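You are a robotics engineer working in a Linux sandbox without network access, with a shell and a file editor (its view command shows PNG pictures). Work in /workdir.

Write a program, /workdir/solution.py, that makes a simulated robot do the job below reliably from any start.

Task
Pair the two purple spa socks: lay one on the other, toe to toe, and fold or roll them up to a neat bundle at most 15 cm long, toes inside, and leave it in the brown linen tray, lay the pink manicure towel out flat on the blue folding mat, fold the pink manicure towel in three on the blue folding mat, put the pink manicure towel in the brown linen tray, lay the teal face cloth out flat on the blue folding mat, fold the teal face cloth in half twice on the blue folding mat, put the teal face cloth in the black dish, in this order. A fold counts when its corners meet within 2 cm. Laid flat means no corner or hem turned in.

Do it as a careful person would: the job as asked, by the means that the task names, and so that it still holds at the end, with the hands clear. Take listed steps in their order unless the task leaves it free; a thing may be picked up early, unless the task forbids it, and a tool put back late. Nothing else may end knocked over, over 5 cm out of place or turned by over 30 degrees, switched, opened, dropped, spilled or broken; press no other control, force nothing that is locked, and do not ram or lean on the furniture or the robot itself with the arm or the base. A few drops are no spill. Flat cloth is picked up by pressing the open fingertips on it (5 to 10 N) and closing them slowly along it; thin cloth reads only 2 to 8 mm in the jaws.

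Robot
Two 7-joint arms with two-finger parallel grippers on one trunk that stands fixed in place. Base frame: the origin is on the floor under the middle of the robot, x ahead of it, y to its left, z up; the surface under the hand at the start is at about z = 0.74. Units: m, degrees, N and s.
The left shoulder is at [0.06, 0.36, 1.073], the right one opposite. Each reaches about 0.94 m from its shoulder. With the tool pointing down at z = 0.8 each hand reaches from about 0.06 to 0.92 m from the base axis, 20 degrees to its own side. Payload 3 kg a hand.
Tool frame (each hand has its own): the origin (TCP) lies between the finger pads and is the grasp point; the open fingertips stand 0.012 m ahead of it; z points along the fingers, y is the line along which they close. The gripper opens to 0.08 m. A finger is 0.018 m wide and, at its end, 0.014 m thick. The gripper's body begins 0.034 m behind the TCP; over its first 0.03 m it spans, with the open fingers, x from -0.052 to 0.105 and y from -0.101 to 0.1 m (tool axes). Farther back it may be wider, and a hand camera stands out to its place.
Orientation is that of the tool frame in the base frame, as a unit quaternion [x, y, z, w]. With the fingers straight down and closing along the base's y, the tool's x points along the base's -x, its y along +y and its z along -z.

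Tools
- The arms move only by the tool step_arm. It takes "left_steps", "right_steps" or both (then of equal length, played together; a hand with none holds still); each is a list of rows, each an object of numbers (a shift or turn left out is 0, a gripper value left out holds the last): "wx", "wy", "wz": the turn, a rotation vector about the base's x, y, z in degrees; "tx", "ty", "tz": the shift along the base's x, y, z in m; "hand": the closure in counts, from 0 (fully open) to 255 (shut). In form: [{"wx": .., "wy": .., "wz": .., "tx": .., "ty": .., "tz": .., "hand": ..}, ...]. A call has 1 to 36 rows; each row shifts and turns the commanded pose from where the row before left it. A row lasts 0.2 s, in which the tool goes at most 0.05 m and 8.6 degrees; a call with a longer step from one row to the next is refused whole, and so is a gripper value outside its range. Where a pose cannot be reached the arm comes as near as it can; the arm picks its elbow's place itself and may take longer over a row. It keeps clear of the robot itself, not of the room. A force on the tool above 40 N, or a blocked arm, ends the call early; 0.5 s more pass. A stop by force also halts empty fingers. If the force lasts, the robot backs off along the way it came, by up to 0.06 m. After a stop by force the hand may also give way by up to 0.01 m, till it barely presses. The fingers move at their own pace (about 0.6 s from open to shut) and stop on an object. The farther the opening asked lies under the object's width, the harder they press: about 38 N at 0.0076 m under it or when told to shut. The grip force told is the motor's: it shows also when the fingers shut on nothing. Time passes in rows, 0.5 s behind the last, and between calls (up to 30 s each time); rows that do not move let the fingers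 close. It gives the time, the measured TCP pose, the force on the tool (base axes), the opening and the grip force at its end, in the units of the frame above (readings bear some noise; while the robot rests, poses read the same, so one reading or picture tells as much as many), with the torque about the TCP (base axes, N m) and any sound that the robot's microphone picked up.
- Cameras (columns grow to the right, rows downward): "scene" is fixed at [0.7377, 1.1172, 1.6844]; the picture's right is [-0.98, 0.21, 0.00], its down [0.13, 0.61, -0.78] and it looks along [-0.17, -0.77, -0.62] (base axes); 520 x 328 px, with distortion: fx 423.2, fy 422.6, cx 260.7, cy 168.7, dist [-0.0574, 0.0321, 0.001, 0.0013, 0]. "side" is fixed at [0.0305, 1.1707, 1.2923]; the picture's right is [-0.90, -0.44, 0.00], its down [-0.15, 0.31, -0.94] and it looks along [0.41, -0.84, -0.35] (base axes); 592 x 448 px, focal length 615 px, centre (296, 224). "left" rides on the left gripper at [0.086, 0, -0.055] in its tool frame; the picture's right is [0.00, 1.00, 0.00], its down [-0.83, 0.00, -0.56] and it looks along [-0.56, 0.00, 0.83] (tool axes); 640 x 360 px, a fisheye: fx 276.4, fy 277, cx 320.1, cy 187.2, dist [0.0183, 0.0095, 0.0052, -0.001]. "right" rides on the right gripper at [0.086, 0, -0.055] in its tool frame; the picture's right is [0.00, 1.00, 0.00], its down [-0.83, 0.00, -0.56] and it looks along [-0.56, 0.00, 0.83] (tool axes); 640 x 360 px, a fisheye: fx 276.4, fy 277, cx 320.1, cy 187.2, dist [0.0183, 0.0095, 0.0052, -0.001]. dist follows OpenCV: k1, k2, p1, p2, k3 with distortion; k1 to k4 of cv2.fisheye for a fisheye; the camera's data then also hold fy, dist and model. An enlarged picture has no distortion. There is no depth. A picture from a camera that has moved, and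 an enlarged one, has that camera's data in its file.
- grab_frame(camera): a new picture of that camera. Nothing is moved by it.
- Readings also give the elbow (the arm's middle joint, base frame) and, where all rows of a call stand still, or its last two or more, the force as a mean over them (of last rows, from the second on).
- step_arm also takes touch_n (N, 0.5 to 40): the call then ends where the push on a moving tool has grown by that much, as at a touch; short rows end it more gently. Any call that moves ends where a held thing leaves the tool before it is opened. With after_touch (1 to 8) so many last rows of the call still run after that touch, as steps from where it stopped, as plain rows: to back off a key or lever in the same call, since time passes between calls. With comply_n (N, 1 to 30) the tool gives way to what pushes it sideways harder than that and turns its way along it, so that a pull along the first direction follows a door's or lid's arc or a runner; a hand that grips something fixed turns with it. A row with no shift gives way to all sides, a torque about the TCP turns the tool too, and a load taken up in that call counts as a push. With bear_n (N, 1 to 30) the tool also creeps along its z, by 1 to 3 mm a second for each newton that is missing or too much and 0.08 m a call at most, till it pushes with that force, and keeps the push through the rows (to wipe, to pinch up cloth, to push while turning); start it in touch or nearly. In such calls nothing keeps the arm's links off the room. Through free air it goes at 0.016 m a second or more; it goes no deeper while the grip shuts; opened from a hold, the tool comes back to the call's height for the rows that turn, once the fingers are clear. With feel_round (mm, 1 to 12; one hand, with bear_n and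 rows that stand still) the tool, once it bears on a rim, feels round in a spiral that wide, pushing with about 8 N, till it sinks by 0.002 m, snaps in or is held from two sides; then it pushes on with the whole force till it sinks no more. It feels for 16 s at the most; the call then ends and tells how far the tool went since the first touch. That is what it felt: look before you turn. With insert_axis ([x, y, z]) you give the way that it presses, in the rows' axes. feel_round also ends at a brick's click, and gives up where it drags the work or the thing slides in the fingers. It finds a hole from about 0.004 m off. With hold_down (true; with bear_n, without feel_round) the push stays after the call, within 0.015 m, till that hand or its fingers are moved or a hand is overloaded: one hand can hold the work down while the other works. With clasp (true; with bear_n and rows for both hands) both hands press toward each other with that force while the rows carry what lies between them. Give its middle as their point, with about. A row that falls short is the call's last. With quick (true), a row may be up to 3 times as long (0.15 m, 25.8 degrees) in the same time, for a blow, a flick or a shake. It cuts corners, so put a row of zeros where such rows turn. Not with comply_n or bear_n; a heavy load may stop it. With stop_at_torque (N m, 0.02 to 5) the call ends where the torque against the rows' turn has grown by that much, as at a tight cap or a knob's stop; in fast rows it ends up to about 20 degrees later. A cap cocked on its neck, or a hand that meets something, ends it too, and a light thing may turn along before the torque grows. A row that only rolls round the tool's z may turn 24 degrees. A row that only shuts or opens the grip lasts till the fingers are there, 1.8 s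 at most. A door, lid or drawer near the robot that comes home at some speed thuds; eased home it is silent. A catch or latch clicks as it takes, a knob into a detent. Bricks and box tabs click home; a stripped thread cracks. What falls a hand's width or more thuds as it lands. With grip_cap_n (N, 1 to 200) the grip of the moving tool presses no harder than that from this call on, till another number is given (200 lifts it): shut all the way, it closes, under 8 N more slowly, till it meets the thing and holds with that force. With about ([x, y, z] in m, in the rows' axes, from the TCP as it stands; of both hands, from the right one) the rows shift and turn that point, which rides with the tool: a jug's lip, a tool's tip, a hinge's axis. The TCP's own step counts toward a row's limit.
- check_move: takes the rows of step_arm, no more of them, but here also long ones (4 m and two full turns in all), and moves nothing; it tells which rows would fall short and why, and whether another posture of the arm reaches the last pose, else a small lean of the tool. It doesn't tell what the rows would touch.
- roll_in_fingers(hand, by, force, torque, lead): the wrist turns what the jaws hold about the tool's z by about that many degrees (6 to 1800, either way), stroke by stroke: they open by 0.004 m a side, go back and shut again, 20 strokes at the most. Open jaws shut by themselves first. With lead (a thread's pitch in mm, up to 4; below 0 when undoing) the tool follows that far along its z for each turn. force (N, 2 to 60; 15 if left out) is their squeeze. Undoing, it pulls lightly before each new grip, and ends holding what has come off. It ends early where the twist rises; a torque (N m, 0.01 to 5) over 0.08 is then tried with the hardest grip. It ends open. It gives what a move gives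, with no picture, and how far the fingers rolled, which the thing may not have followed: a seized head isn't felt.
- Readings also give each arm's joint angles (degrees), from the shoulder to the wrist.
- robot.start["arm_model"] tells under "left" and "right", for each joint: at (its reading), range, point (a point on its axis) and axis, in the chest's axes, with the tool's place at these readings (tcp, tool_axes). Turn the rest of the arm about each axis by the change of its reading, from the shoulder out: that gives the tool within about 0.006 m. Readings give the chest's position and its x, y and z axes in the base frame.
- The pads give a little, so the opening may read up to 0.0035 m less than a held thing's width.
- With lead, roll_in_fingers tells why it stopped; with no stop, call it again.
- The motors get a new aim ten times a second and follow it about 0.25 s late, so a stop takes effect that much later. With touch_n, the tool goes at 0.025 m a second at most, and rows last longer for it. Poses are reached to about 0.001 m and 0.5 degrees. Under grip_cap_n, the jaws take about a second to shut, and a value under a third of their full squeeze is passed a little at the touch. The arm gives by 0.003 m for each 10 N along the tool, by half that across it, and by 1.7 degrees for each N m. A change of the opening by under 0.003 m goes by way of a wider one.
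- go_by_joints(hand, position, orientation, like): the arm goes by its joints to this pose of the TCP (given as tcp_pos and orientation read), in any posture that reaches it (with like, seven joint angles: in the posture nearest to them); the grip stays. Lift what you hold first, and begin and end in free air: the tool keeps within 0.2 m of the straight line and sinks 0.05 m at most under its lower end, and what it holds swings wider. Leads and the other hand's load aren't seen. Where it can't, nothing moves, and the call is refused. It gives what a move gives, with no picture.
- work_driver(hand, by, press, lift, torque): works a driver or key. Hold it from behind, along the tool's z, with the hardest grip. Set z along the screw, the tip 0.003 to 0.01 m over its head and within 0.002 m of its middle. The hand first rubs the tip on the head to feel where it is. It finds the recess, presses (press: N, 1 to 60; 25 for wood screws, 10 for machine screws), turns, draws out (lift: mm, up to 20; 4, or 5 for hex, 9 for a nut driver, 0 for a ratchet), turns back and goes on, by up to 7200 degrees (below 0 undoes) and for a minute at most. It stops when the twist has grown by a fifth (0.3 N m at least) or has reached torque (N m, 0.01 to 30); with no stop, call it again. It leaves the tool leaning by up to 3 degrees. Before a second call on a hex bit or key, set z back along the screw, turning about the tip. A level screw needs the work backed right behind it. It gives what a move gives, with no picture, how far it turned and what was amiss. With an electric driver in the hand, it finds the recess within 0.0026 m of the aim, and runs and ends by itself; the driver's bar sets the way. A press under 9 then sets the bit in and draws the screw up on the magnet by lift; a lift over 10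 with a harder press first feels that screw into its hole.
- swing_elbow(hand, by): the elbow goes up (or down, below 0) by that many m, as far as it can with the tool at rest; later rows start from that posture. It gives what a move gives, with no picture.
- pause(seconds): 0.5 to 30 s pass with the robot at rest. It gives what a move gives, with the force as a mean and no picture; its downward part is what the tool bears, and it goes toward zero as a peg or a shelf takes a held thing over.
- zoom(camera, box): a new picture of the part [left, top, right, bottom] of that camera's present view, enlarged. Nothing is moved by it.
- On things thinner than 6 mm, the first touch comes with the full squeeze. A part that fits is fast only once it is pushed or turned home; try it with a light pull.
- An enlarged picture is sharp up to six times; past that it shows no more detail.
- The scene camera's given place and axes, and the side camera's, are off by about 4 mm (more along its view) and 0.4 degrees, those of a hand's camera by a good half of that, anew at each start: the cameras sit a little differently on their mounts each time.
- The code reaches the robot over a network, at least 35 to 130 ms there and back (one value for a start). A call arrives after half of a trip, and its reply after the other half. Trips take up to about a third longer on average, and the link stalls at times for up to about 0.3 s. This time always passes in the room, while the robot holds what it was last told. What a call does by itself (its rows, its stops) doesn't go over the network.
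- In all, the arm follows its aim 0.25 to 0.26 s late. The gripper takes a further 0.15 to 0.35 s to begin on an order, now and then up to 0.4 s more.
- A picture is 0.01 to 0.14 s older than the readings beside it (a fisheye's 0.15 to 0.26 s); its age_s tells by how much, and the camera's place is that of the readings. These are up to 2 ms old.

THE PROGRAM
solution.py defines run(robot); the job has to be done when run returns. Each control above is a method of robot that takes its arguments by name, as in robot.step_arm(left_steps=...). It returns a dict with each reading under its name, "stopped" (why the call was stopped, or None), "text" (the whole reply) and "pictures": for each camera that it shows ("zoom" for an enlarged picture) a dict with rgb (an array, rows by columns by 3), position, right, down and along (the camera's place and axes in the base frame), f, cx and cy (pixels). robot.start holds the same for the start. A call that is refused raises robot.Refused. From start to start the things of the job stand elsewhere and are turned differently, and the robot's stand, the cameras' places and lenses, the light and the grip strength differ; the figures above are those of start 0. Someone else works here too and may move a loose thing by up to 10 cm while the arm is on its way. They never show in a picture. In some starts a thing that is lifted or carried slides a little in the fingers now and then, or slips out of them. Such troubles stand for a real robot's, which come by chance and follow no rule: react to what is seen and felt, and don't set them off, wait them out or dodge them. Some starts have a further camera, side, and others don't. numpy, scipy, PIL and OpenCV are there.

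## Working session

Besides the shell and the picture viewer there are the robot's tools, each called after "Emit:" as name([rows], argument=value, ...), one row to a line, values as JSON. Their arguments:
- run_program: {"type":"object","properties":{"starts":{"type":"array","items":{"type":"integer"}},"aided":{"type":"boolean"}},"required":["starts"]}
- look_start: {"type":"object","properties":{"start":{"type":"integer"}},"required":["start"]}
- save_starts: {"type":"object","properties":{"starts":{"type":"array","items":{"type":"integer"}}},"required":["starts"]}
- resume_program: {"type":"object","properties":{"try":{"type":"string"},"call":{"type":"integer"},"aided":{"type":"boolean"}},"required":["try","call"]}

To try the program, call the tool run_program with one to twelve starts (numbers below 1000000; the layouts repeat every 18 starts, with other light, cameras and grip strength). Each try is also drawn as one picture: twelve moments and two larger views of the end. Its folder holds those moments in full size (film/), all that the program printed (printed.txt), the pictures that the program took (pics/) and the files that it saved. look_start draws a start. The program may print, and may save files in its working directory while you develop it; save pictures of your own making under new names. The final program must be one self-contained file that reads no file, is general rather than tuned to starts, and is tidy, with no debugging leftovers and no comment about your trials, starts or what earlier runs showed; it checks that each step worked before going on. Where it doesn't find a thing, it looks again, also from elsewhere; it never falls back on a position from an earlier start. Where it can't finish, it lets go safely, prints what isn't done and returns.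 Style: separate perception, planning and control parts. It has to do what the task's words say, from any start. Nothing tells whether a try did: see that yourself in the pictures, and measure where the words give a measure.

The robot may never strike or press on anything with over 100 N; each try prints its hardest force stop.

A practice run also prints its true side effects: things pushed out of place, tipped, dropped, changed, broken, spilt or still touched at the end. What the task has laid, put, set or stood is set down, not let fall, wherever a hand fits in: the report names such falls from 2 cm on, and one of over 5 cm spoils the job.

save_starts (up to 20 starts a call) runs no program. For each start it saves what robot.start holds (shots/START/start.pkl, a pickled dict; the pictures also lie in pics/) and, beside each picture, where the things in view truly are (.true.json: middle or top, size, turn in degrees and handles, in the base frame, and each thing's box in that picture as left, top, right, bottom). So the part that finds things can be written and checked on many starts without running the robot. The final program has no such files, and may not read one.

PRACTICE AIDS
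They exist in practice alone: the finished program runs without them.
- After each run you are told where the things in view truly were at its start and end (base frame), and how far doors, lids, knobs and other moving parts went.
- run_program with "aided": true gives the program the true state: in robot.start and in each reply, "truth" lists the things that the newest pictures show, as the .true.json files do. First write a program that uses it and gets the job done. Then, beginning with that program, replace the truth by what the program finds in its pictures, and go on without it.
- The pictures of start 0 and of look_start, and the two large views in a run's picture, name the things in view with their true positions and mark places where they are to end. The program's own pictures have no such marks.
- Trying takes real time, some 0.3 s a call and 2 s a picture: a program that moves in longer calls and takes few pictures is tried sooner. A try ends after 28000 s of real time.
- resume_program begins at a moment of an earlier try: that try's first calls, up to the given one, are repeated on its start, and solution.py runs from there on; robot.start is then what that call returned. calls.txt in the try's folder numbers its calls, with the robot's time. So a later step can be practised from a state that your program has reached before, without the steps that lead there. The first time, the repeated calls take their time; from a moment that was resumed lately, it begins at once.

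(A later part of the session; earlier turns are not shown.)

```bash
cd /workdir/dev; sed -n '521,600p' p1_perception.py; cat p2_planning.py
```

```text
    @property
    def foot(self):
        return unit(self.toe - self.heel)

    @property
    def leg(self):
        return unit(self.cuff - self.heel)

    @property
    def bend(self):
        """Which way the sock bends, +1 or -1; it changes when the sock is turned over."""
        return np.sign(cross(self.foot, self.leg))

    @property
    def heel_side(self):
        return -unit(self.foot + self.leg)

    def lies_like(self, other):
        return self.bend == other.bend and self.foot @ other.foot > 0.85 and dist(self.heel, other.heel) < 0.25


def fit_sock(shape):
    """The sock that a shape shows, or None if it is not one straight foot and one straight leg."""
    if not 0.30 < shape.length < 0.42:
        return None
    points = shape.points
    tips = shape.outline[::4]
    spans = np.linalg.norm(tips[:, None] - tips[None], axis=2)
    a, b = tips[list(np.unravel_index(spans.argmax(), spans.shape))]
    share = (points - a) @ (b - a) / spans.max() ** 2
    limbs = []
    for shares in (np.arange(0.40, 0.17, -0.02), np.arange(0.60, 0.83, 0.02)):
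        middles = np.array([points[np.abs(share - s) < 0.01].mean(0) for s in shares])
        limbs.append(fit_line(middles))
    if max(limb[2] for limb in limbs) > 0.004 or not 20 < abs(turn_between(limbs[0][1], -limbs[1][1])) < 80:
        return None
    heel = meet(*limbs[0][:2], *limbs[1][:2])
    ends, taper = [], []
    for _, along, _ in limbs:
        run = (points - heel) @ along
        ends.append(heel + along * np.percentile(run, 99.8))
        last, before = (np.count_nonzero(np.abs(run - run.max() + d) < 0.008) for d in (0.012, 0.06))
        taper.append(last / max(before, 1))
    toe = int(np.argmin(taper))
    return Sock(ends[toe], heel, ends[1 - toe], shape)


def part_beside(shapes, base):
    """The largest part of these shapes that lies beside the sock base, or None."""
    grid = shapes[0].grid
    covered = cv2.dilate(grid.mark(base.shape.points), disc(5))
    parts = blobs(sum(shape.mask for shape in shapes) > covered, grid, 0.0004)
    return parts[0] if parts else None


def covers(shapes, base):
    """Whether the shapes still take up the place of the sock base."""
    return shapes[0].grid.sample(sum(shape.mask for shape in shapes), base.shape.points).mean() > 0.9


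def ends_along(cloth, way):
    """The two ends of a cloth, on the line that runs that way through its middle."""
    middle = cloth.shape.middle
    return [middle + way * run for run in np.percentile((cloth.surface[:, :2] - middle) @ way, [0.1, 99.9])]


def loose_end(shape, away_from):
    """The tip of a shape that lies farthest from a point, and the way it points."""
    points = shape.points
    gaps = np.linalg.norm(points - points[np.argmax(np.linalg.norm(points - away_from, axis=1))], axis=1)
    near, far = (points[np.abs(gaps - min(gap, share * gaps.max())) < 0.01].mean(0) for gap, share in ((0.05, 0.4), (0.09, 0.9)))
    outward = unit(near - far)
    return near + outward * ((points[gaps < 0.07] - near) @ outward).max(), outward
# ======================================================================== planning

ROW_TIME = 0.2
LONGEST_STRETCH = 0.695
SHORTEST_STRETCH = 0.255
TRAVEL_Z = 0.87             # the hands pass over everything on the table at this height
LAYER = 0.0035              # one thickness of cloth
FLOOR_Z = TABLE_Z + 0.004   # the inside of the tray and of the dish
YAW_MIDDLE = {"left": -75.0, "right": 75.0}     # the middle of each wrist's range


@dataclass(frozen=True, eq=False)
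class Pose:
    """A hand's place. Yaw is where its back faces (the camera is on the opposite side) and
    the jaws close across that; pitch swings the fingers that way and roll to the left of it."""
    position: np.ndarray
    yaw: float = 0.0
    pitch: float = 0.0
    roll: float = 0.0

    @property
    def rotation(self):
        return (Rotation.from_euler("ZYX", [self.yaw, -self.pitch, self.roll], degrees=True)
                * Rotation.from_quat([0, 1, 0, 0]))

    @staticmethod
    def of(position, rotation, hand):
        yaw, pitch, roll = (rotation * Rotation.from_quat([0, 1, 0, 0])).as_euler("ZYX", degrees=True)
        return Pose(position, wrap(yaw, YAW_MIDDLE[hand]), -pitch, roll)

    @property
    def xy(self):
        return self.position[:2]

    def shifted(self, by):
        return replace(self, position=self.position + by)

    def raised(self, by):
        return self.shifted([0, 0, by])

    def at_height(self, z):
        return replace(self, position=at(self.position, z))

    def moved_to(self, xy, z=None):
        return replace(self, position=at(xy, self.position[2] if z is None else z))

    def rolled(self, way, by):
        """The pose with the fingers swung along the jaws' line, to the side that lies that way."""
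        return replace(self, roll=self.roll + by * np.sign(perp(direction(self.yaw)) @ way))

    def as_vector(self):
        return np.r_[self.position, self.yaw, self.pitch, self.roll]

    def towards(self, other, share):
        v = self.as_vector() + share * (other.as_vector() - self.as_vector())
        return Pose(v[:3], *v[3:])


def interpolate(paths, step, turn=8.2):
    """Cut the hands' paths into equally many rows that keep to the step limits."""
    count = max(len(path) for path in paths.values())
    ways = {hand: np.array([p.as_vector() for p in path + path[-1:] * (count - len(path))])
            for hand, path in paths.items()}
    effort = np.full(count - 1, 1e-6)
    for way in ways.values():
        legs = np.diff(way, axis=0)
        effort = np.maximum.reduce([effort, np.linalg.norm(legs[:, :3], axis=1) / step,
                                    np.linalg.norm(legs[:, 3:], axis=1) / turn])
    run = np.r_[0, np.cumsum(effort)]
    marks = np.linspace(0, run[-1], int(np.ceil(run[-1])) + 1)[1:]
    return {hand: [Pose(v[:3], *v[3:]) for v in np.array([np.interp(marks, run, column) for column in way.T]).T]
            for hand, way in ways.items()}


def rest_pose(hand):
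    return Pose(np.array([0.42, 0.46 * SIDE[hand], 1.08]), -30 * SIDE[hand])


def stretch(hand, pose):
    """How far the wrist has to be from the shoulder for this pose."""
    along = pose.rotation.apply([0, 0, 1])
    flange = pose.position - 0.207 * along - SHOULDER[hand]
    axial = flange @ along
    return float(np.hypot(axial, np.linalg.norm(flange - axial * along) - 0.088))


def within_reach(hand, pose, low_roll=14.0):
    """The pose, with the fingers leaning away from the shoulder or towards it as far as it takes to
    reach it. Near the table they roll by low_roll at most; with 0 they keep their roll. A hand that
    leans away from the other one keeps most of that lean."""
    away, most_back = direction(heading(pose.position - SHOULDER[hand]) - pose.yaw), 6
    if stretch(hand, pose) < SHORTEST_STRETCH:
        away, most_back = -away, 6 if pose.pitch > 2 else 22
    most_pitch = max(pose.pitch, np.interp(pose.position[2], [0.78, TRAVEL_Z], [25, 50]))
    most_roll = max(abs(pose.roll), np.interp(pose.position[2], [0.78, TRAVEL_Z], [low_roll, 30]))
    for lean in np.arange(0, 48, 1.5):
        leaning = replace(pose, pitch=min(pose.pitch + max(lean * away[0], -most_back), most_pitch),
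                          roll=float(np.clip(pose.roll + lean * away[1] * (low_roll > 0), -most_roll, most_roll)))
        if SHORTEST_STRETCH <= stretch(hand, leaning) <= LONGEST_STRETCH:
            break
    return leaning


def can_reach(hand, pose):
    return 0.215 < stretch(hand, pose) < LONGEST_STRETCH + 0.005


def clears_wall(pose, mat):
    """Whether the gripper's body keeps off the wall behind the table."""
    body = [(x, y, z) for x in (-0.052, 0.105) for y in (-0.101, 0.101) for z in (-0.034, -0.12)]
    return (pose.position + pose.rotation.apply(body))[:, 0].max() < mat.centre[0] + WALL_BEHIND_MAT - 0.01


def hover(poses, height=0.06):
    return {hand: within_reach(hand, pose.raised(height)) for hand, pose in poses.items()}


def view_poses(hand, target, height, baseline=0.10):
    """Two poses side by side from which a hand's camera looks down on a place past its fingers."""
    for back in np.arange(0, 0.5, 0.02):
        tilted = Pose(np.zeros(3), 0.0, np.degrees(np.arctan2(back, height)) - 22)
        camera = at(target - X * back, TABLE_Z + height) - tilted.rotation.apply(CAMERA_IN_TOOL)
        poses = [replace(tilted, position=camera + [0, y * SIDE[hand], 0]) for y in (baseline, 0)]
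        if all(stretch(hand, pose) <= LONGEST_STRETCH for pose in poses):
            break
    return poses


def nearer_hand(xy):
    return "left" if xy[1] > 0 else "right"


def yaw_for_closing(hand, closing, turn=0.0):
    """The yaw at which the jaws close along a direction, with room for the wrist to turn by that much."""
    return wrap(heading(closing) + 90, (0.8 if abs(turn) > 60 else 0.5) * YAW_MIDDLE[hand] - turn / 2, 180)


@dataclass(frozen=True, eq=False)
class Grip:
    """Where to pinch. The inner finger stays at point while the outer one, which starts an opening
    away in the direction outward, gathers the cloth against it. Scoop leans the outer finger lower."""
    point: np.ndarray
    outward: np.ndarray
    height: float
    opening: float
    scoop: float = 0.0

    @staticmethod
    def at_edge(edge, outward, height, opening, scoop=3.0):
        """The grip whose outer finger comes down just outside a point of an edge."""
        return Grip(edge - outward * (opening - 0.005), outward, height, opening, scoop)

    def pose(self, hand, yaw, pitch=0.0):
        place = at(self.point + self.outward * self.opening / 2, self.height + FINGERTIP + 0.006)
        scooping = Pose(place, yaw, pitch).rolled(-self.outward, self.scoop)
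        pose = within_reach(hand, scooping, 0.0)
        return pose if can_reach(hand, pose) else within_reach(hand, scooping, 4.0)

    def pose_for(self, hand, turn=0.0):
        return self.pose(hand, yaw_for_closing(hand, self.outward, turn))


def corner_grip(cloth, corner, outward, opening):
    """The grip nearest a corner that has cloth all the way from the inner finger to the outer one."""
    steps = np.arange(-0.09, 0.091, 0.002)
    offsets = np.array(np.meshgrid(steps, steps)).reshape(2, -1).T
    middles = corner.on_map + offsets[np.argsort(np.linalg.norm(offsets, axis=1))]
    spots = [outward * a + perp(outward) * b
             for a in (-opening / 2 - 0.009, 0, opening / 2 - 0.008) for b in (-0.009, 0.009)]
    middle = middles[np.argmax(sum(cloth.shape.grid.sample(cloth.shape.mask, middles + spot) for spot in spots))]
    heights = [cloth.height_near(middle + outward * a * (opening / 2 + 0.007)) for a in (-1, 0, 1)]
    point = cloth.true_place(middle, np.median(heights)) - outward * opening / 2
    scoop = float(np.interp(heights[0] - heights[2], [0.003, 0.018], [0, V.get("scoop", 8)]))
    return Grip(point, outward, max(np.median(heights), MAT_Z + LAYER), opening, scoop)


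def hem_grips(cloth, a, b):
    """The grips at two corners, both gathering from the hem between them."""
    across = perp(unit(b.point - a.point))
    outward = -across * np.sign(across @ (cloth.shape.middle - a.point))
    return [corner_grip(cloth, corner, outward, 0.055) for corner in (a, b)]


def middle_grip(cloth, outward):
    """A grip on the top layer in the middle of a cloth."""
    top = cloth.height_near(cloth.shape.middle, 0.02)
    return Grip(cloth.true_place(cloth.shape.middle, top) - outward * 0.02, outward, top, 0.045)


def hem_pulls(outline, way, by):
    """Where to press on the hem that faces that way, and how to draw it outward by that much."""
    a, b, c, d = outline.facing(way)
    outward, inset = unit(a + b - c - d), unit(b - a) * 0.03
    return {Grip(point - outward * 0.05, outward, MAT_Z + LAYER, 0.02): outward * by for point in (a + inset, b - inset)}


def trail(end, way, hang, surface, drag=0.03):
    """Places of a hand that lays a hanging cloth down so that it trails behind, moving that way."""
    return [at(end - way * (hang + drag + 0.02), surface + hang + 0.04),
            at(end - way * (hang + drag - 0.035), surface + hang - 0.03),
            at(end - way * (0.03 + drag), surface + 0.052),
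            at(end, surface + FINGERTIP + 0.028)]


def fold_arc(hand, start, end):
    """Poses that carry an edge up and over, low enough not to drag the part that stays."""
    width = dist(start.position, end.position)
    return [within_reach(hand, start.towards(end, share).raised(rise * width), 6.0)
            for share, rise in ((0.06, 0.09), (0.25, 0.23), (0.5, 0.33), (0.75, 0.25), (0.94, 0.09), (1.0, 0.0))]


def outward_lean(yaw, span):
    """How far two hands that stand back to back must lean apart to keep the arms clear."""
    return max(22 * min(1.0, abs(wrap(yaw + 90, 0, 180)) / 60), float(np.interp(span, [0.145, 0.235], [22, 0])))


def hand_pair(middle, span, yaw, way=X, roll=0.0):
    """Both hands back to back; yaw is the heading from the left hand to the right one."""
    half, lean = at(direction(yaw), 0) * span / 2, outward_lean(yaw, span)
    return {"left": within_reach("left", Pose(middle - half, yaw, lean).rolled(way, roll)),
            "right": within_reach("right", Pose(middle + half, yaw + 180, lean).rolled(way, roll))}


def single_options(grip):
    """The ways to take a grip with one hand, as grips and poses, the nearer hand first."""
    nearer = nearer_hand(grip.point)
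    return [({hand: grip}, {hand: grip.pose_for(hand)}) for hand in (nearer, OTHER[nearer])]


def pair_options(first, second):
    """The ways to share two grips between the hands, as grips and poses, the easier way first."""
    options = []
    for left, right in ((first, second), (second, first)):
        yaw = wrap(heading(right.point - left.point), -90)
        lean = outward_lean(yaw, dist(left.point, right.point))
        poses = {"left": left.pose("left", yaw, lean), "right": right.pose("right", yaw + 180, lean)}
        if abs(yaw + 90) < 128 and all(can_reach(hand, pose) for hand, pose in poses.items()):
            effort = max(abs(stretch(hand, Pose(p.position, p.yaw, lean)) - 0.45) for hand, p in poses.items())
            options.append((effort + abs(yaw + 90) / 300, {"left": left, "right": right}, poses))
    return [option[1:] for option in sorted(options, key=lambda option: option[0])]


def pinched(grips, poses):
    """Where the hands may get to as they pinch, with a margin towards one another."""
    middle = np.mean([pose.xy for pose in poses.values()], 0)
    return {hand: within_reach(hand, pose.moved_to(pose.xy - grips[hand].outward * grips[hand].opening / 2
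                                                   + unit(middle - pose.xy) * 0.01, MAT_Z + FINGERTIP))
            for hand, pose in poses.items()}


def by_hand(stages):
    """A list of poses for both hands as a path for each."""
    return {hand: [stage[hand] for stage in stages] for hand in stages[0]}


def sock_swing(hand, start, end, anchor, bulge):
    """Poses that lift one end of a sock while the other stays at anchor, swing it out towards bulge so
    that the heel comes down on that side, and lay it at end."""
    lift, length = 0.22, dist(start.xy, anchor)
    slack = min(0.99, (length - lift + 0.025) / length)
    stops = ((start, slack, lift, 0.3, 0), (end, slack, lift, 1, 0.096), (end, 0.84, 0.08, 1, 0.12), (end, 0.96, 0.035, 1, 0.042))
    return [within_reach(hand, start.towards(end, done).moved_to(anchor + (over.xy - anchor) * share + bulge * out,
                                                                   TABLE_Z + FINGERTIP + height))
            for over, share, height, done, out in stops] + [within_reach(hand, end, 6.0)]


def rate_corner(corner):
    """How good a corner is to lift the cloth by."""
    return corner.likeness + 0.2 * (corner.angle < 110) - 4 * max(0, corner.point[0] - 0.74)


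def rate_hems(shape, corners, linen):
    """Pairs of corners within reach of both hands, with the chance that they lie on one hem. On a cloth that
    is half open the hems lie straight, so two corners whose edges do not aim at each other are opposite ones."""
    cells = shape.points[::50]
    unaimed = np.interp(shape.area / linen.area, [0.46, 0.52], [0.4, 0.05])
    rated = []
    for a, b in combinations(corners, 2):
        span = b.point - a.point
        length = np.linalg.norm(span)
        if not 0.16 < length < linen.length + 0.02 or max(a.point[0], b.point[0]) > 0.76:
            continue
        aim_a, aim_b = (np.exp(-(min(abs(turn_between(edge, towards)) for edge in corner.edges) / 16) ** 2)
                        for corner, towards in ((a, span), (b, -span)))
        both = a.likeness * b.likeness * (unaimed + (1 - unaimed) * (aim_a + aim_b) / 2)
        one = max(a.likeness * aim_a, b.likeness * aim_b) * min(1.0, length / linen.width) ** 2
        straight = aim_a * aim_b * min(1.0, length / linen.width) ** 2
        one_sided = np.clip(abs(np.mean(cross(span, cells - a.on_map) > 0) - 0.5) / 0.3 - 0.5, 0.05, 1)
        easy_to_lay = 1.4 if length > linen.width + 0.04 else 1.0
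        rated.append(((both + 0.22 * one + 0.03 * straight) * one_sided * easy_to_lay, a, b))
    return rated


def place_on_mat(mat, linen):
    """Where to lay a cloth: well on the mat, and as far from the shoulders and the tray as that allows."""
    slack = np.array([mat.width - linen.width, mat.length - linen.length]) / 2 - 0.027
    return mat.centre + np.clip(np.array([0.55, linen.length / 2 - 0.13]) - mat.centre, -slack, slack)


def laying_options(linen, place, middle, yaw, span, side, bite):
    """Ways for two hands that hold a hem to lay the cloth out at place, the best first: the direction
    in which they move, the stages that swing them round, and those that lay it down."""
    by_short_hem = linen.length > linen.width > span
    size = linen.length if by_short_hem else linen.width
    hang = size - bite + 0.008
    across = sorted((-180, 0), key=lambda goal: abs(goal - yaw))
    goals = across + [-90] if by_short_hem else [-90] + across * (linen.length == linen.width)
    for goal in goals:
        way = perp(direction(goal)) * side
        stops = trail(place + way * (hang - size / 2 + 0.01), way, hang, MAT_Z, 0.025)
        swing = [hand_pair(middle + (stops[0] - middle) * share, span - 0.006, yaw + (goal - yaw) * share)
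                 for share in (0.2, 0.4, 0.6, 0.8, 1.0)]
        laying = [hand_pair(stop, span - 0.003, goal, way, roll) for stop, roll in zip(stops[1:], (0, 0, 18))]
        yield way, swing, laying


@dataclass(frozen=True, eq=False)
class Fold:
    """The side that faces way is laid over that share of the cloth."""
    way: np.ndarray
    share: float
    layers: int             # how many the flap has; a flap of one layer takes both hands
    top: float              # how far over the mat the fingertips let go of it
    beyond: tuple = (0, 0)  # where its two corners are to lie, from the exact places: further on,
    aside: float = 0.0      # and to the left of the way
    lead: float = 0.0       # how much further the hands go, as the flap falls back a little

    def goals(self, outline):
        """Where the two corners of the flap are to lie."""
        a, b, c, d = outline.facing(self.way)
        exact = np.array([a + (d - a) * self.share, b + (c - b) * self.share])
        return exact + np.outer(self.beyond, unit(c + d - a - b)) + unit(b - a) * self.aside

    def errors(self, ends, goals):
        """How far each corner of the flap lies from its goal: further on, and aside. Aside the flap is
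        taken as a whole; of a double one, only the first end has corners of the cloth."""
        aside = unit(goals[1] - goals[0])
        errors = (ends - goals) @ np.c_[perp(aside), aside]
        errors[:, 1] = errors[:, 1].mean() if self.layers == 1 else errors[0, 1]
        return errors

    def gap(self, errors):
        """How far apart corners that should meet may be with these errors."""
        return np.hypot(np.abs(self.beyond) + np.abs(errors[:, 0]), abs(self.aside) + np.abs(errors[:, 1])).max()

    def lanes(self, ends, inset):
        """The points between two ends at which the hands work."""
        step = unit(ends[1] - ends[0]) * inset
        return [ends[0] + step, ends[1] - step] if self.layers == 1 else [ends.mean(0)]

    def moves(self, outline):
        """Each grip, with the place to which its point goes."""
        corners = outline.facing(self.way)
        outward, moves = unit(corners[:2].sum(0) - corners[2:].sum(0)), {}
        for edge, goal in zip(self.lanes(corners[:2], 0.016), self.lanes(self.goals(outline), 0.016)):
            grip = Grip.at_edge(edge, outward, MAT_Z + LAYER + 0.0115 * (self.layers - 1),
                                V.get("bite%d" % self.layers, 0.045), 3.0 * self.layers)
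            moves[grip] = goal + outward * (dist(edge, grip.point) - self.lead)
        return moves

    def nudges(self, ends, errors):
        """Where to press on a flap whose corners lie at ends and how to draw it to undo these errors, and by
        how much a hand that does so alone has to turn."""
        aside = unit(ends[1] - ends[0])
        grips = [Grip(lane - perp(aside) * 0.02, -perp(aside), MAT_Z + 0.6 * self.top, 0.05) for lane in self.lanes(ends, 0.025)]
        pulls = -errors * [1.1, 1.25] @ np.array([perp(aside), aside])
        if len(grips) == 1:
            return {grips[0]: pulls.mean(0)}, heading([dist(*ends), errors[0, 0] - errors[1, 0]])
        return dict(zip(grips, pulls)), 0.0

    def sides_after(self, outline):
        """The lengths that the outline's sides should have after the fold, beginning with the fold line."""
        return Outline(outline.facing(self.way), 0).sides * np.array([1, 1 - self.share / 2] * 2)

    def misfit(self, before, after):
        """How far the outline after the fold is from what it should be."""
        return max(np.abs(Outline(after.facing(self.way), 0).sides - self.sides_after(before)).max(), after.stray)


# The inner layer of a double fold takes the shorter way round and comes out ahead of the outer one,
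# so the face cloth's first flap is laid a little aside and its second one a little short.
TOWEL_FOLDS = (Fold(Y, 2 / 3, 1, 0.013, beyond=(-0.006, -0.006)), Fold(-Y, 1.0, 1, 0.023, lead=0.002))
FACE_CLOTH_FOLDS = (Fold(-X, 1.0, 1, 0.013, aside=0.009), Fold(Y, 1.0, 2, 0.028, beyond=(-0.011, -0.004), lead=-0.002))


@dataclass(frozen=True)
class Tow:
    """How a folded cloth is towed into its container by one raised end. That is an open end, where the
    layers can slide back to where they were; gripping a folded edge would roll it."""
    container: Thing
    scoop: float
    height: float       # of the fingertips over the mat on the way
    last_height: float  # and over the container's floor when they let go
    length: float       # how far behind the hand the cloth bears on the table
    beyond: float       # how much further the hand goes, as the cloth falls back

    def grip(self, outline, lead):
        a, b, c, d = outline.facing(lead)
        return Grip.at_edge((a + b) / 2, unit(a + b - c - d), MAT_Z + 0.022, V.get("towbite", 0.06) if self.container is DISH else 0.06, self.scoop)

    def approach(self, hand, start, outward, stops):
        """Poses that raise the end and tow it through some places, the hand turning as the cloth does."""
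        first = start.moved_to(start.xy - outward * self.height / 3.5, MAT_Z + FINGERTIP + self.height)
        tail, poses = first.xy - outward * self.length, [first]
        for before, after in zip([first.xy] + stops, stops):
            for place in np.linspace(before, after, int(dist(before, after) / 0.04) + 2)[1:]:
                tail = place + unit(tail - place) * self.length
                poses.append(Pose(at(place, first.position[2]), first.yaw + turn_between(outward, place - tail)))
        return [within_reach(hand, pose, 6.0) for pose in poses]

    def landing(self, hand, end, way, yaw):
        """Poses that bring the held end in that way and lower it at end."""
        last = Pose(at(end + way * self.beyond, FLOOR_Z + FINGERTIP + self.last_height), yaw)
        return [within_reach(hand, pose, 6.0) for pose in (last.moved_to(last.xy - way * 0.05, MAT_Z + FINGERTIP + self.height), last)]


TOWEL_TOW = Tow(TRAY, 3.0, 0.075, 0.034, 0.14, 0.008)
FACE_CLOTH_TOW = Tow(DISH, 8.0, 0.06, 0.026, 0.08, 0.013)


def sock_lane(hand, mat, base, shapes):
    """Where to lay out a sock: the place of its toe end, the way to trail it and the way its foot points."""
    if hand == "right":
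        return mat.centre + Y * 0.15, Y, Y
    if base:
        way = unit(base.toe - base.cuff)
        beside = perp(way) * np.sign(perp(way) @ (mat.centre + [0.04, 0.38] - base.shape.middle))
        return base.toe - base.foot * 0.05 + beside * 0.135, way, base.foot
    taken = np.concatenate([shape.outline[:, 1] for shape in shapes])
    lanes = [mat.centre + offset for offset in ([-0.08, 0.36], [-0.08, 0.51], [-0.11, 0.18])]
    return max(lanes, key=lambda lane: min(np.abs(taken - lane[1]).min(), 0.09)), -X, -X


def tray_halves(tray):
    """The middles of the tray's near half and far half, and the way along them away from the mat."""
    outward, half = tray.side_towards(X)
    return tray.centre - outward * (half / 2 - 0.003), tray.centre + outward * (half / 2 - 0.011), tray.side_towards(-Y)[0]


def berth(container, shape, mat):
    """Where a folded cloth is to lie in a container, the way it comes in, and the places it passes on its way there."""
    if container is TRAY:
        _, goal, way = tray_halves(shape)
        return goal, way, [goal - way * 0.16 + X * 0.02]
    way = shape.side_towards(direction(-65))[0]
    gate = shape.centre - way * 0.115
    past_tray = np.maximum(gate + [-0.015, 0.10], mat.centre + [0.19, -0.11])
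    return shape.centre, way, [past_tray, gate]


def bundle_grip(cloth, outward):
    """A grip that reaches right through the bundle, over its last fold, which faces outward."""
    points = cloth.surface[:, :2]
    middle = points.mean(0)
    edge = middle + outward * (np.percentile((points - middle) @ outward, 99) - 0.01)
    return Grip.at_edge(edge, outward, TABLE_Z + 0.025, FULL_OPENING)


def bundle_route(grip, tray, mat):
    """The hand that takes the bundle, where it brings it, and whether that is in the tray."""
    near, _, way = tray_halves(tray)
    if can_reach("right", grip.pose_for("right")) and grip.point[1] < mat.centre[1] + mat.length / 2:
        return "right", near - way * 0.06, True
    return "left", np.array([mat.centre[0] + 0.03, np.clip(0.0, mat.centre[1] - 0.1, mat.centre[1] + 0.1)]), False
```

```bash
cd /workdir/dev; cat p3_control.py
```

```text
# ======================================================================== control

MOST_ROWS = 36


class Unfinished(Exception):
    """A step of the job that could not be done."""


def closure(opening):
    return int(round(255 * np.clip(1 - opening / FULL_OPENING, 0, 1)))


def shift_row(shift):
    return dict(zip(("tx", "ty", "tz"), map(float, shift)))


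def rows_along(poses, most_turn=8.55):
    """The shifts and turns that lead from each pose to the next."""
    rows = []
    for before, after in zip(poses, poses[1:]):
        turn = (after.rotation * before.rotation.inv()).as_rotvec(degrees=True)
        turn *= min(1.0, most_turn / (np.linalg.norm(turn) + 1e-9))
        rows.append(dict(shift_row(after.position - before.position), **dict(zip(("wx", "wy", "wz"), map(float, turn)))))
    return rows


class Arms:
    """Moves the two hands through poses and works their grippers."""

    def __init__(self, robot):
        self.robot = robot
        self.state = dict(robot.start)
        self.home_joints = {hand: list(robot.start[hand + "_joint angles"]) for hand in HANDS}
        _D["arms"] = self  # DEV

    def position(self, hand):
        return np.array(self.state[hand + "_tcp_pos"], float)

    def rotation(self, hand):
        return Rotation.from_quat(self.state[hand + "_orientation"])

    def opening(self, hand):
        return self.state[hand + "_opening"]

    def push(self, hand):
        return self.state[hand + "_wrist_force"][2]

    def holds(self, hand):
        return 0.0009 < self.opening(hand) < 0.045 and self.state[hand + "_grip_force"] > 2

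    def span(self):
        return dist(self.position("left"), self.position("right"))

    def pose(self, hand):
        """The pose that the arm is told to hold: where it is, less what it gives under a push."""
        give = 0.0003 * self.push(hand) if self.push(hand) > 2.5 else 0.0
        return Pose.of(self.position(hand) - [0, 0, give], self.rotation(hand), hand)

    def elbow_lean(self, hand):
        """How far the elbow is to the side of the upright plane through shoulder and wrist."""
        wrist = self.position(hand) - self.rotation(hand).apply([0, 0, 0.207]) - SHOULDER[hand]
        return abs(cross(unit(wrist[:2]), (self.state[hand + "_elbow"] - SHOULDER[hand])[:2]))

    def _step(self, rows, **options):
        reply = self.robot.step_arm(**{hand + "_steps": r for hand, r in rows.items()}, **options)
        self.state.update(reply)
        if reply["stopped"] and "as was asked" not in reply["stopped"]: note("stopped:", reply["stopped"][:130])  # DEV
        trace(self)  # DEV
        return not reply["stopped"]

    def _from_here(self, paths):
        return {hand: [self.pose(hand)] + (path if isinstance(path, list) else [path]) for hand, path in paths.items()}

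    def can_follow(self, paths):
        """Whether the arms would get through these poses."""
        paths = self._from_here(paths)
        rows = {hand + "_steps": rows_along([paths[hand][0]] + track, 180)
                for hand, track in interpolate(paths, 0.12, 30).items()}
        try:
            reply = self.robot.check_move(**rows)
        except self.robot.Refused:
            note("check refused")  # DEV
            return False
        if "every row" not in reply["text"]: note("check", reply["text"][:150], len(next(iter(rows.values()))))  # DEV
        return not any("would fall short" in key for key in reply)

    def move(self, paths, speed=0.24, opening=None, settle=0, within=0.01, **options):
        """Take each hand through its poses, in step with the other; True if all arrive."""
        paths = self._from_here(paths)
        rows = {hand: rows_along([paths[hand][0]] + track) + [{}] * settle
                for hand, track in interpolate(paths, speed * ROW_TIME).items()}
        for hand, width in (opening or {}).items():
            rows[hand][0]["hand"] = closure(width)
        for first in range(0, len(next(iter(rows.values()))), MOST_ROWS):
            if not self._step({hand: r[first:first + MOST_ROWS] for hand, r in rows.items()}, **options):
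                return False

        def arrived():
            return all(dist(self.position(hand), path[-1].position) < within for hand, path in paths.items())

        if not arrived():
            self._step({hand: [{}] * 2 for hand in paths})
            note("lag", {h: (self.position(h) - p[-1].position).round(3) for h, p in paths.items()}, {h: (p[-1].as_vector().round(2), round(stretch(h, p[-1]), 3)) for h, p in paths.items()})  # DEV
        return arrived()

    def route(self, poses):
        """Paths over the things on the table to these poses; a hand with none goes to rest."""
        crowded = dist(self.position("left")[:2], self.position("right")[:2]) < 0.38
        paths = {}
        for hand in HANDS:
            here, there = self.pose(hand), poses.get(hand) or rest_pose(hand)
            first, last = (pose.at_height(max(pose.position[2], TRAVEL_Z)) for pose in (here, there))
            stops = [first] + [first.shifted([0.03, 0.12 * SIDE[hand], 0.03])] * crowded
            stops += [stops[-1].towards(last, 0.5), last]
            paths[hand] = [within_reach(hand, pose) for pose in stops] + [there]
        return paths

    def travel(self, poses, opening=None, settle=0):
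        """Go to these poses with empty hands; if the arms get stuck, try again from rest."""
        if self.move(self.route(poses), opening=opening, settle=settle):
            return True
        self.withdraw()
        return self.move(self.route(poses), opening=opening, settle=settle)

    def withdraw(self):
        """Bring the hands to rest one at a time, by the joints where the straight way is barred."""
        for hand in HANDS + HANDS:
            rest = rest_pose(hand)
            if dist(self.position(hand), rest.position) < 0.01:
                continue
            path = {hand: self.route({})[hand]}
            if self.can_follow(path) and self.move(path):
                continue
            self.lift([hand], max(TRAVEL_Z - self.position(hand)[2], 0.01))
            self._go_by_joints(hand, rest)

    def _go_by_joints(self, hand, pose):
        """Go to a pose in free air, in the posture nearest to the one at the start."""
        with suppress(self.robot.Refused):
            self.state.update(self.robot.go_by_joints(hand=hand, position=pose.position.tolist(), like=self.home_joints[hand],
                                                      orientation=pose.rotation.as_quat().tolist()))
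        note("by joints", hand, self.state[hand + "_joint angles"], round(self.elbow_lean(hand), 3))  # DEV

    def straighten(self):
        """Bring an elbow that has drifted to the side upright again, and untwist the upper arm."""
        for hand in HANDS:
            if self.elbow_lean(hand) > 0.11 and abs(self.state[hand + "_joint angles"][2]) < 85:
                note("elbow", hand, round(self.elbow_lean(hand), 3), self.state[hand + "_joint angles"])  # DEV
                with suppress(self.robot.Refused):
                    self.state.update(self.robot.swing_elbow(hand=hand, by=0.25))
            if abs(self.state[hand + "_joint angles"][2]) >= 85:
                note("twisted", hand, round(self.elbow_lean(hand), 3), self.state[hand + "_joint angles"])  # DEV
                self._go_by_joints(hand, self.pose(hand))

    def lift(self, hands, by=0.06):
        return self.move(hover({hand: self.pose(hand) for hand in hands}, by))

    def work_jaws(self, openings, shifts, rows, **options):
        """Open or close the jaws evenly while the hands shift."""
        steps = {hand: [dict(shift_row(np.asarray(shifts[hand]) / rows), hand=closure(width))
                        for width in np.linspace(self.opening(hand), opening, rows + 1)[1:]]
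                 for hand, opening in openings.items()}
        return self._step(steps, **options)

    def press(self, hands, force):
        """Creep down till the fingertips bear on what lies under them; False if an arm is stopped."""
        for rows in (6, 5, 5, 5):
            if not self._step({hand: [{}] * rows for hand in hands}, bear_n=force):
                return False
            if all(self.push(hand) > 0.6 * force for hand in hands):
                break
        return True

    def pinch(self, grips, force):
        """Press the open fingertips on the cloth and sweep the outer ones up to the inner ones."""
        if not self.press(grips, force):
            return False
        shifts = {hand: at(-grip.outward * (self.opening(hand) - 0.004) / 2, 0) for hand, grip in grips.items()}
        rows = int(max(grip.opening for grip in grips.values()) / 0.008)
        if (not self.work_jaws(dict.fromkeys(grips, 0.0), shifts, rows, bear_n=force)
                or any(self.state[hand + "_grip_force"] < 15 for hand in grips)):
            self._step({hand: [{"hand": closure(0.0)}] * 2 for hand in grips})
        note("pinch", {h: (round(float(self.position(h)[2]), 4), self.opening(h), self.state[h + "_grip_force"], self.push(h)) for h in grips})  # DEV
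        return all(self.holds(hand) for hand in grips)

    def pull_taut(self, widest):
        """Draw the two hands apart till the cloth between them is taut."""
        apart = unit(self.position("left") - self.position("right"))
        count = int(np.clip((widest - self.span()) / 0.006, 1, MOST_ROWS - 1))
        self._step({hand: [shift_row(apart * step * SIDE[hand]) for step in [0.003] * count + [-0.004]] for hand in HANDS},
                   touch_n=3.0, after_touch=1)

    def carry(self, paths, speed, settle=0):
        """Move with cloth in the hands; if that fails, set it down and return False."""
        if self.move(paths, speed, settle=settle, within=0.035) and all(self.holds(hand) for hand in paths):
            return True
        self.set_down(list(paths))
        return False

    def set_down(self, hands):
        """Lower what the hands hold till it lies on something, and let go."""
        if any(self.holds(hand) for hand in hands):
            for height, options in ((0.83, {}), (0.775, {"touch_n": 4.0})):
                self.move({hand: within_reach(hand, self.pose(hand).at_height(min(height, self.position(hand)[2] - 0.001)))
                           for hand in hands}, 0.15, **options)
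        self.let_go(hands)

    def finish(self):
        """Set down whatever is still held and bring the hands clear of everything."""
        with suppress(self.robot.Refused):
            holding = [hand for hand in HANDS if self.holds(hand)]
            if holding:
                self.set_down(holding)
            self.withdraw()

    def let_go(self, hands, opening=0.045):
        self.work_jaws(dict.fromkeys(hands, opening), dict.fromkeys(hands, [0, 0, 0.004]), 3)
        self.lift(hands)

    def smooth_off(self, hands, way, opening):
        """Let go with the fingertips on the cloth, so that the outer one smooths the pinched end out."""
        self._step({hand: [{}] * 3 for hand in hands}, bear_n=3.0)
        self.work_jaws(dict.fromkeys(hands, opening), dict.fromkeys(hands, at(way * (opening / 2 - 0.003), 0)), 4)
        self.lift(hands)

    def slip_off(self, hands, way, by=0.045, opening=0.06):
        """Let go just above the table while moving on, so that the hem runs out of the fingers."""
        self.work_jaws(dict.fromkeys(hands, opening), dict.fromkeys(hands, at(way * by, 0)), 5)
        self.move({hand: self.pose(hand).shifted(at(way * 0.004, 0.002)) for hand in hands}, settle=1)
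        self.lift(hands, 0.05)

    def sweep_off(self, hands, way):
        """Let go of a folded flap and brush its edge over, that way."""
        if V.get("spy"): spy("side", self.position(hands[0]) - [0, 0, 0.01], 0.09, "rel0")  # DEV
        self.work_jaws(dict.fromkeys(hands, 0.05), dict.fromkeys(hands, at(way * 0.015, 0.003)), 3)
        if V.get("spy"): spy("side", self.position(hands[0]) - at(way * 0.015, 0.013), 0.09, "rel1")  # DEV
        self.move({hand: [within_reach(hand, self.pose(hand).shifted(at(way * ahead, up)), 6.0)
                          for ahead, up in ((0.008, 0.012), (0.045, 0.018), (0.05, 0.07))] for hand in hands}, 0.1)


class Eyes:
    """Takes the hands' cameras to the things and remembers where they were seen."""

    SEARCH = [np.array(place) for place in ((0.45, -0.2), (0.75, -0.2), (0.5, 0.35), (0.75, 0.2), (0.45, -0.5),
                                            (0.75, -0.5), (0.35, 0.1), (0.75, 0.5))]

    def __init__(self, robot, arms):
        self.robot, self.arms = robot, arms
        self.lenses = {}
        self.offsets = dict.fromkeys(HANDS, 0.0)
        self.windows = {}       # for each thing the middle and the half size of the place to look at
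        self.mat = None

    def _picture(self, hand, box=None):
        if box is None:
            picture = self.lenses[hand] = self.robot.grab_frame(camera=hand)["pictures"][hand]
        else:
            reply = self.robot.zoom(camera=hand, box=box)
            picture = reply["pictures"]["zoom"]
            _D["truth"] = reply.get("truth")  # DEV
        return dict(picture, position=picture["position"] - picture["along"] * self.offsets[hand] / picture["along"][2])

    def _close_picture(self, hand, points):
        """An enlarged picture from a hand's camera that takes in these points."""
        position, rotation = self.arms.position(hand), self.arms.rotation(hand)
        axes = rotation.apply(CAMERA_AXES_IN_TOOL)
        lens = dict(self.lenses.get(hand) or self._picture(hand), position=position + rotation.apply(CAMERA_IN_TOOL),
                    right=axes[0], down=axes[1], along=axes[2])
        u, v = project(lens, points)
        rows, cols = lens["rgb"].shape[:2]
        return self._picture(hand, [int(np.clip(u.min(), 0, cols - 40)), int(np.clip(v.min(), 0, rows - 40)),
                                    int(np.clip(u.max(), 40, cols)), int(np.clip(v.max(), 40, rows))])

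    def _go_and_look(self, hand, pose):
        self.arms.travel({hand: pose}, opening={hand: FULL_OPENING}, settle=3)

    def _look_at(self, middle, half, z):
        """Look down on a part of the table from two places."""
        hand = nearer_hand(middle + Y * 0.22)
        grid = Grid(middle, half, 0.001)
        border = grid.points(z)[::20, ::20].reshape(-1, 3)
        poses = view_poses(hand, middle, float(np.clip(max(half[0] / 0.46, half[1] / 0.7), 0.28, 0.5)))
        pictures = []
        for pose in poses:
            self._go_and_look(hand, pose)
            pictures.insert(0, self._close_picture(hand, border))
        self.arms.straighten()
        return hand, grid, pictures

    def expect(self, thing, points, margin=0.05):
        """Note that a thing should now lie around these points."""
        low, high = np.min(points, 0), np.max(points, 0)
        self.windows[thing] = (low + high) / 2, np.minimum((high - low) / 2 + margin, [0.23, 0.34])

    def locate(self, thing):
        """Find a thing in a wide picture from above: where it was last seen, or else all over the table."""
        places = ([self.windows[thing][0]] if thing in self.windows else []) + self.SEARCH
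        recentred = 0
        while places:
            place = places.pop(0)
            hand = nearer_hand(place)
            self._go_and_look(hand, view_poses(hand, place, 0.48)[1])
            picture, shapes = self._picture(hand), []
            dump("wide", picture)  # DEV
            for other in THINGS:
                if other is not thing and other in self.windows:
                    continue
                found = find_thing(picture, other, self.mat)[:2 if other is SOCKS else 1]
                if found and other is MAT:
                    self.mat = found[0]
                if found and self.mat is not None:
                    self.expect(other, np.vstack([shape.box for shape in found]), 0.06)
                    shapes = found if other is thing else shapes
            if shapes and thing.rigid and dist(shapes[0].centre, place) > 0.2 and recentred < 2:
                places.insert(0, shapes[0].centre)
                recentred += 1
            elif shapes:
                return shapes[0]
        raise Unfinished("the " + thing.name + " could not be found")

    def find_mat(self):
        """Find the mat, and use it to tell how high the camera that looks at it really is."""
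        self.locate(MAT)
        hand, grid, pictures = self._look_at(self.mat.centre, np.array([0.2, 0.29]), MAT_Z)
        self.offsets[hand] += camera_offset(pictures, grid)
        note("offset", hand, self.offsets[hand], self.mat.centre, self.mat.length, self.mat.width)  # DEV
        return self.mat

    def watch(self, thing):
        """The cloths of a thing seen from close by, the largest first."""
        cloths = []
        for attempt in range(4):
            if thing not in self.windows or (attempt and not cloths):
                self.locate(thing)
            _, grid, pictures = self._look_at(*self.windows[thing], thing.z)
            dump(thing.colour, (pictures, *self.windows[thing], thing.z))  # DEV
            cloths = see_cloths(pictures, grid, thing.z, thing.colour)
            whole = all(cloth.whole for cloth in cloths)
            if cloths:
                self.expect(thing, np.vstack([cloth.shape.outline for cloth in cloths]), 0.045 if whole else 0.09)
                if (whole and cloths[0].is_measured) or attempt == 3:
                    report(thing, cloths)  # DEV
                    return cloths
            note("cut off")  # DEV
        raise Unfinished("the " + thing.name + " could not be seen")

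    def shift_of(self, hand, thing, points):
        """How far a thing has been moved, as a hand just above it sees it."""
        picture = self._picture(hand)
        shift = displacement(picture, thing, points, self.mat)
        if thing.rigid or shift.any(): dump("near" + thing.colour, (picture, points))  # DEV
        return shift
```

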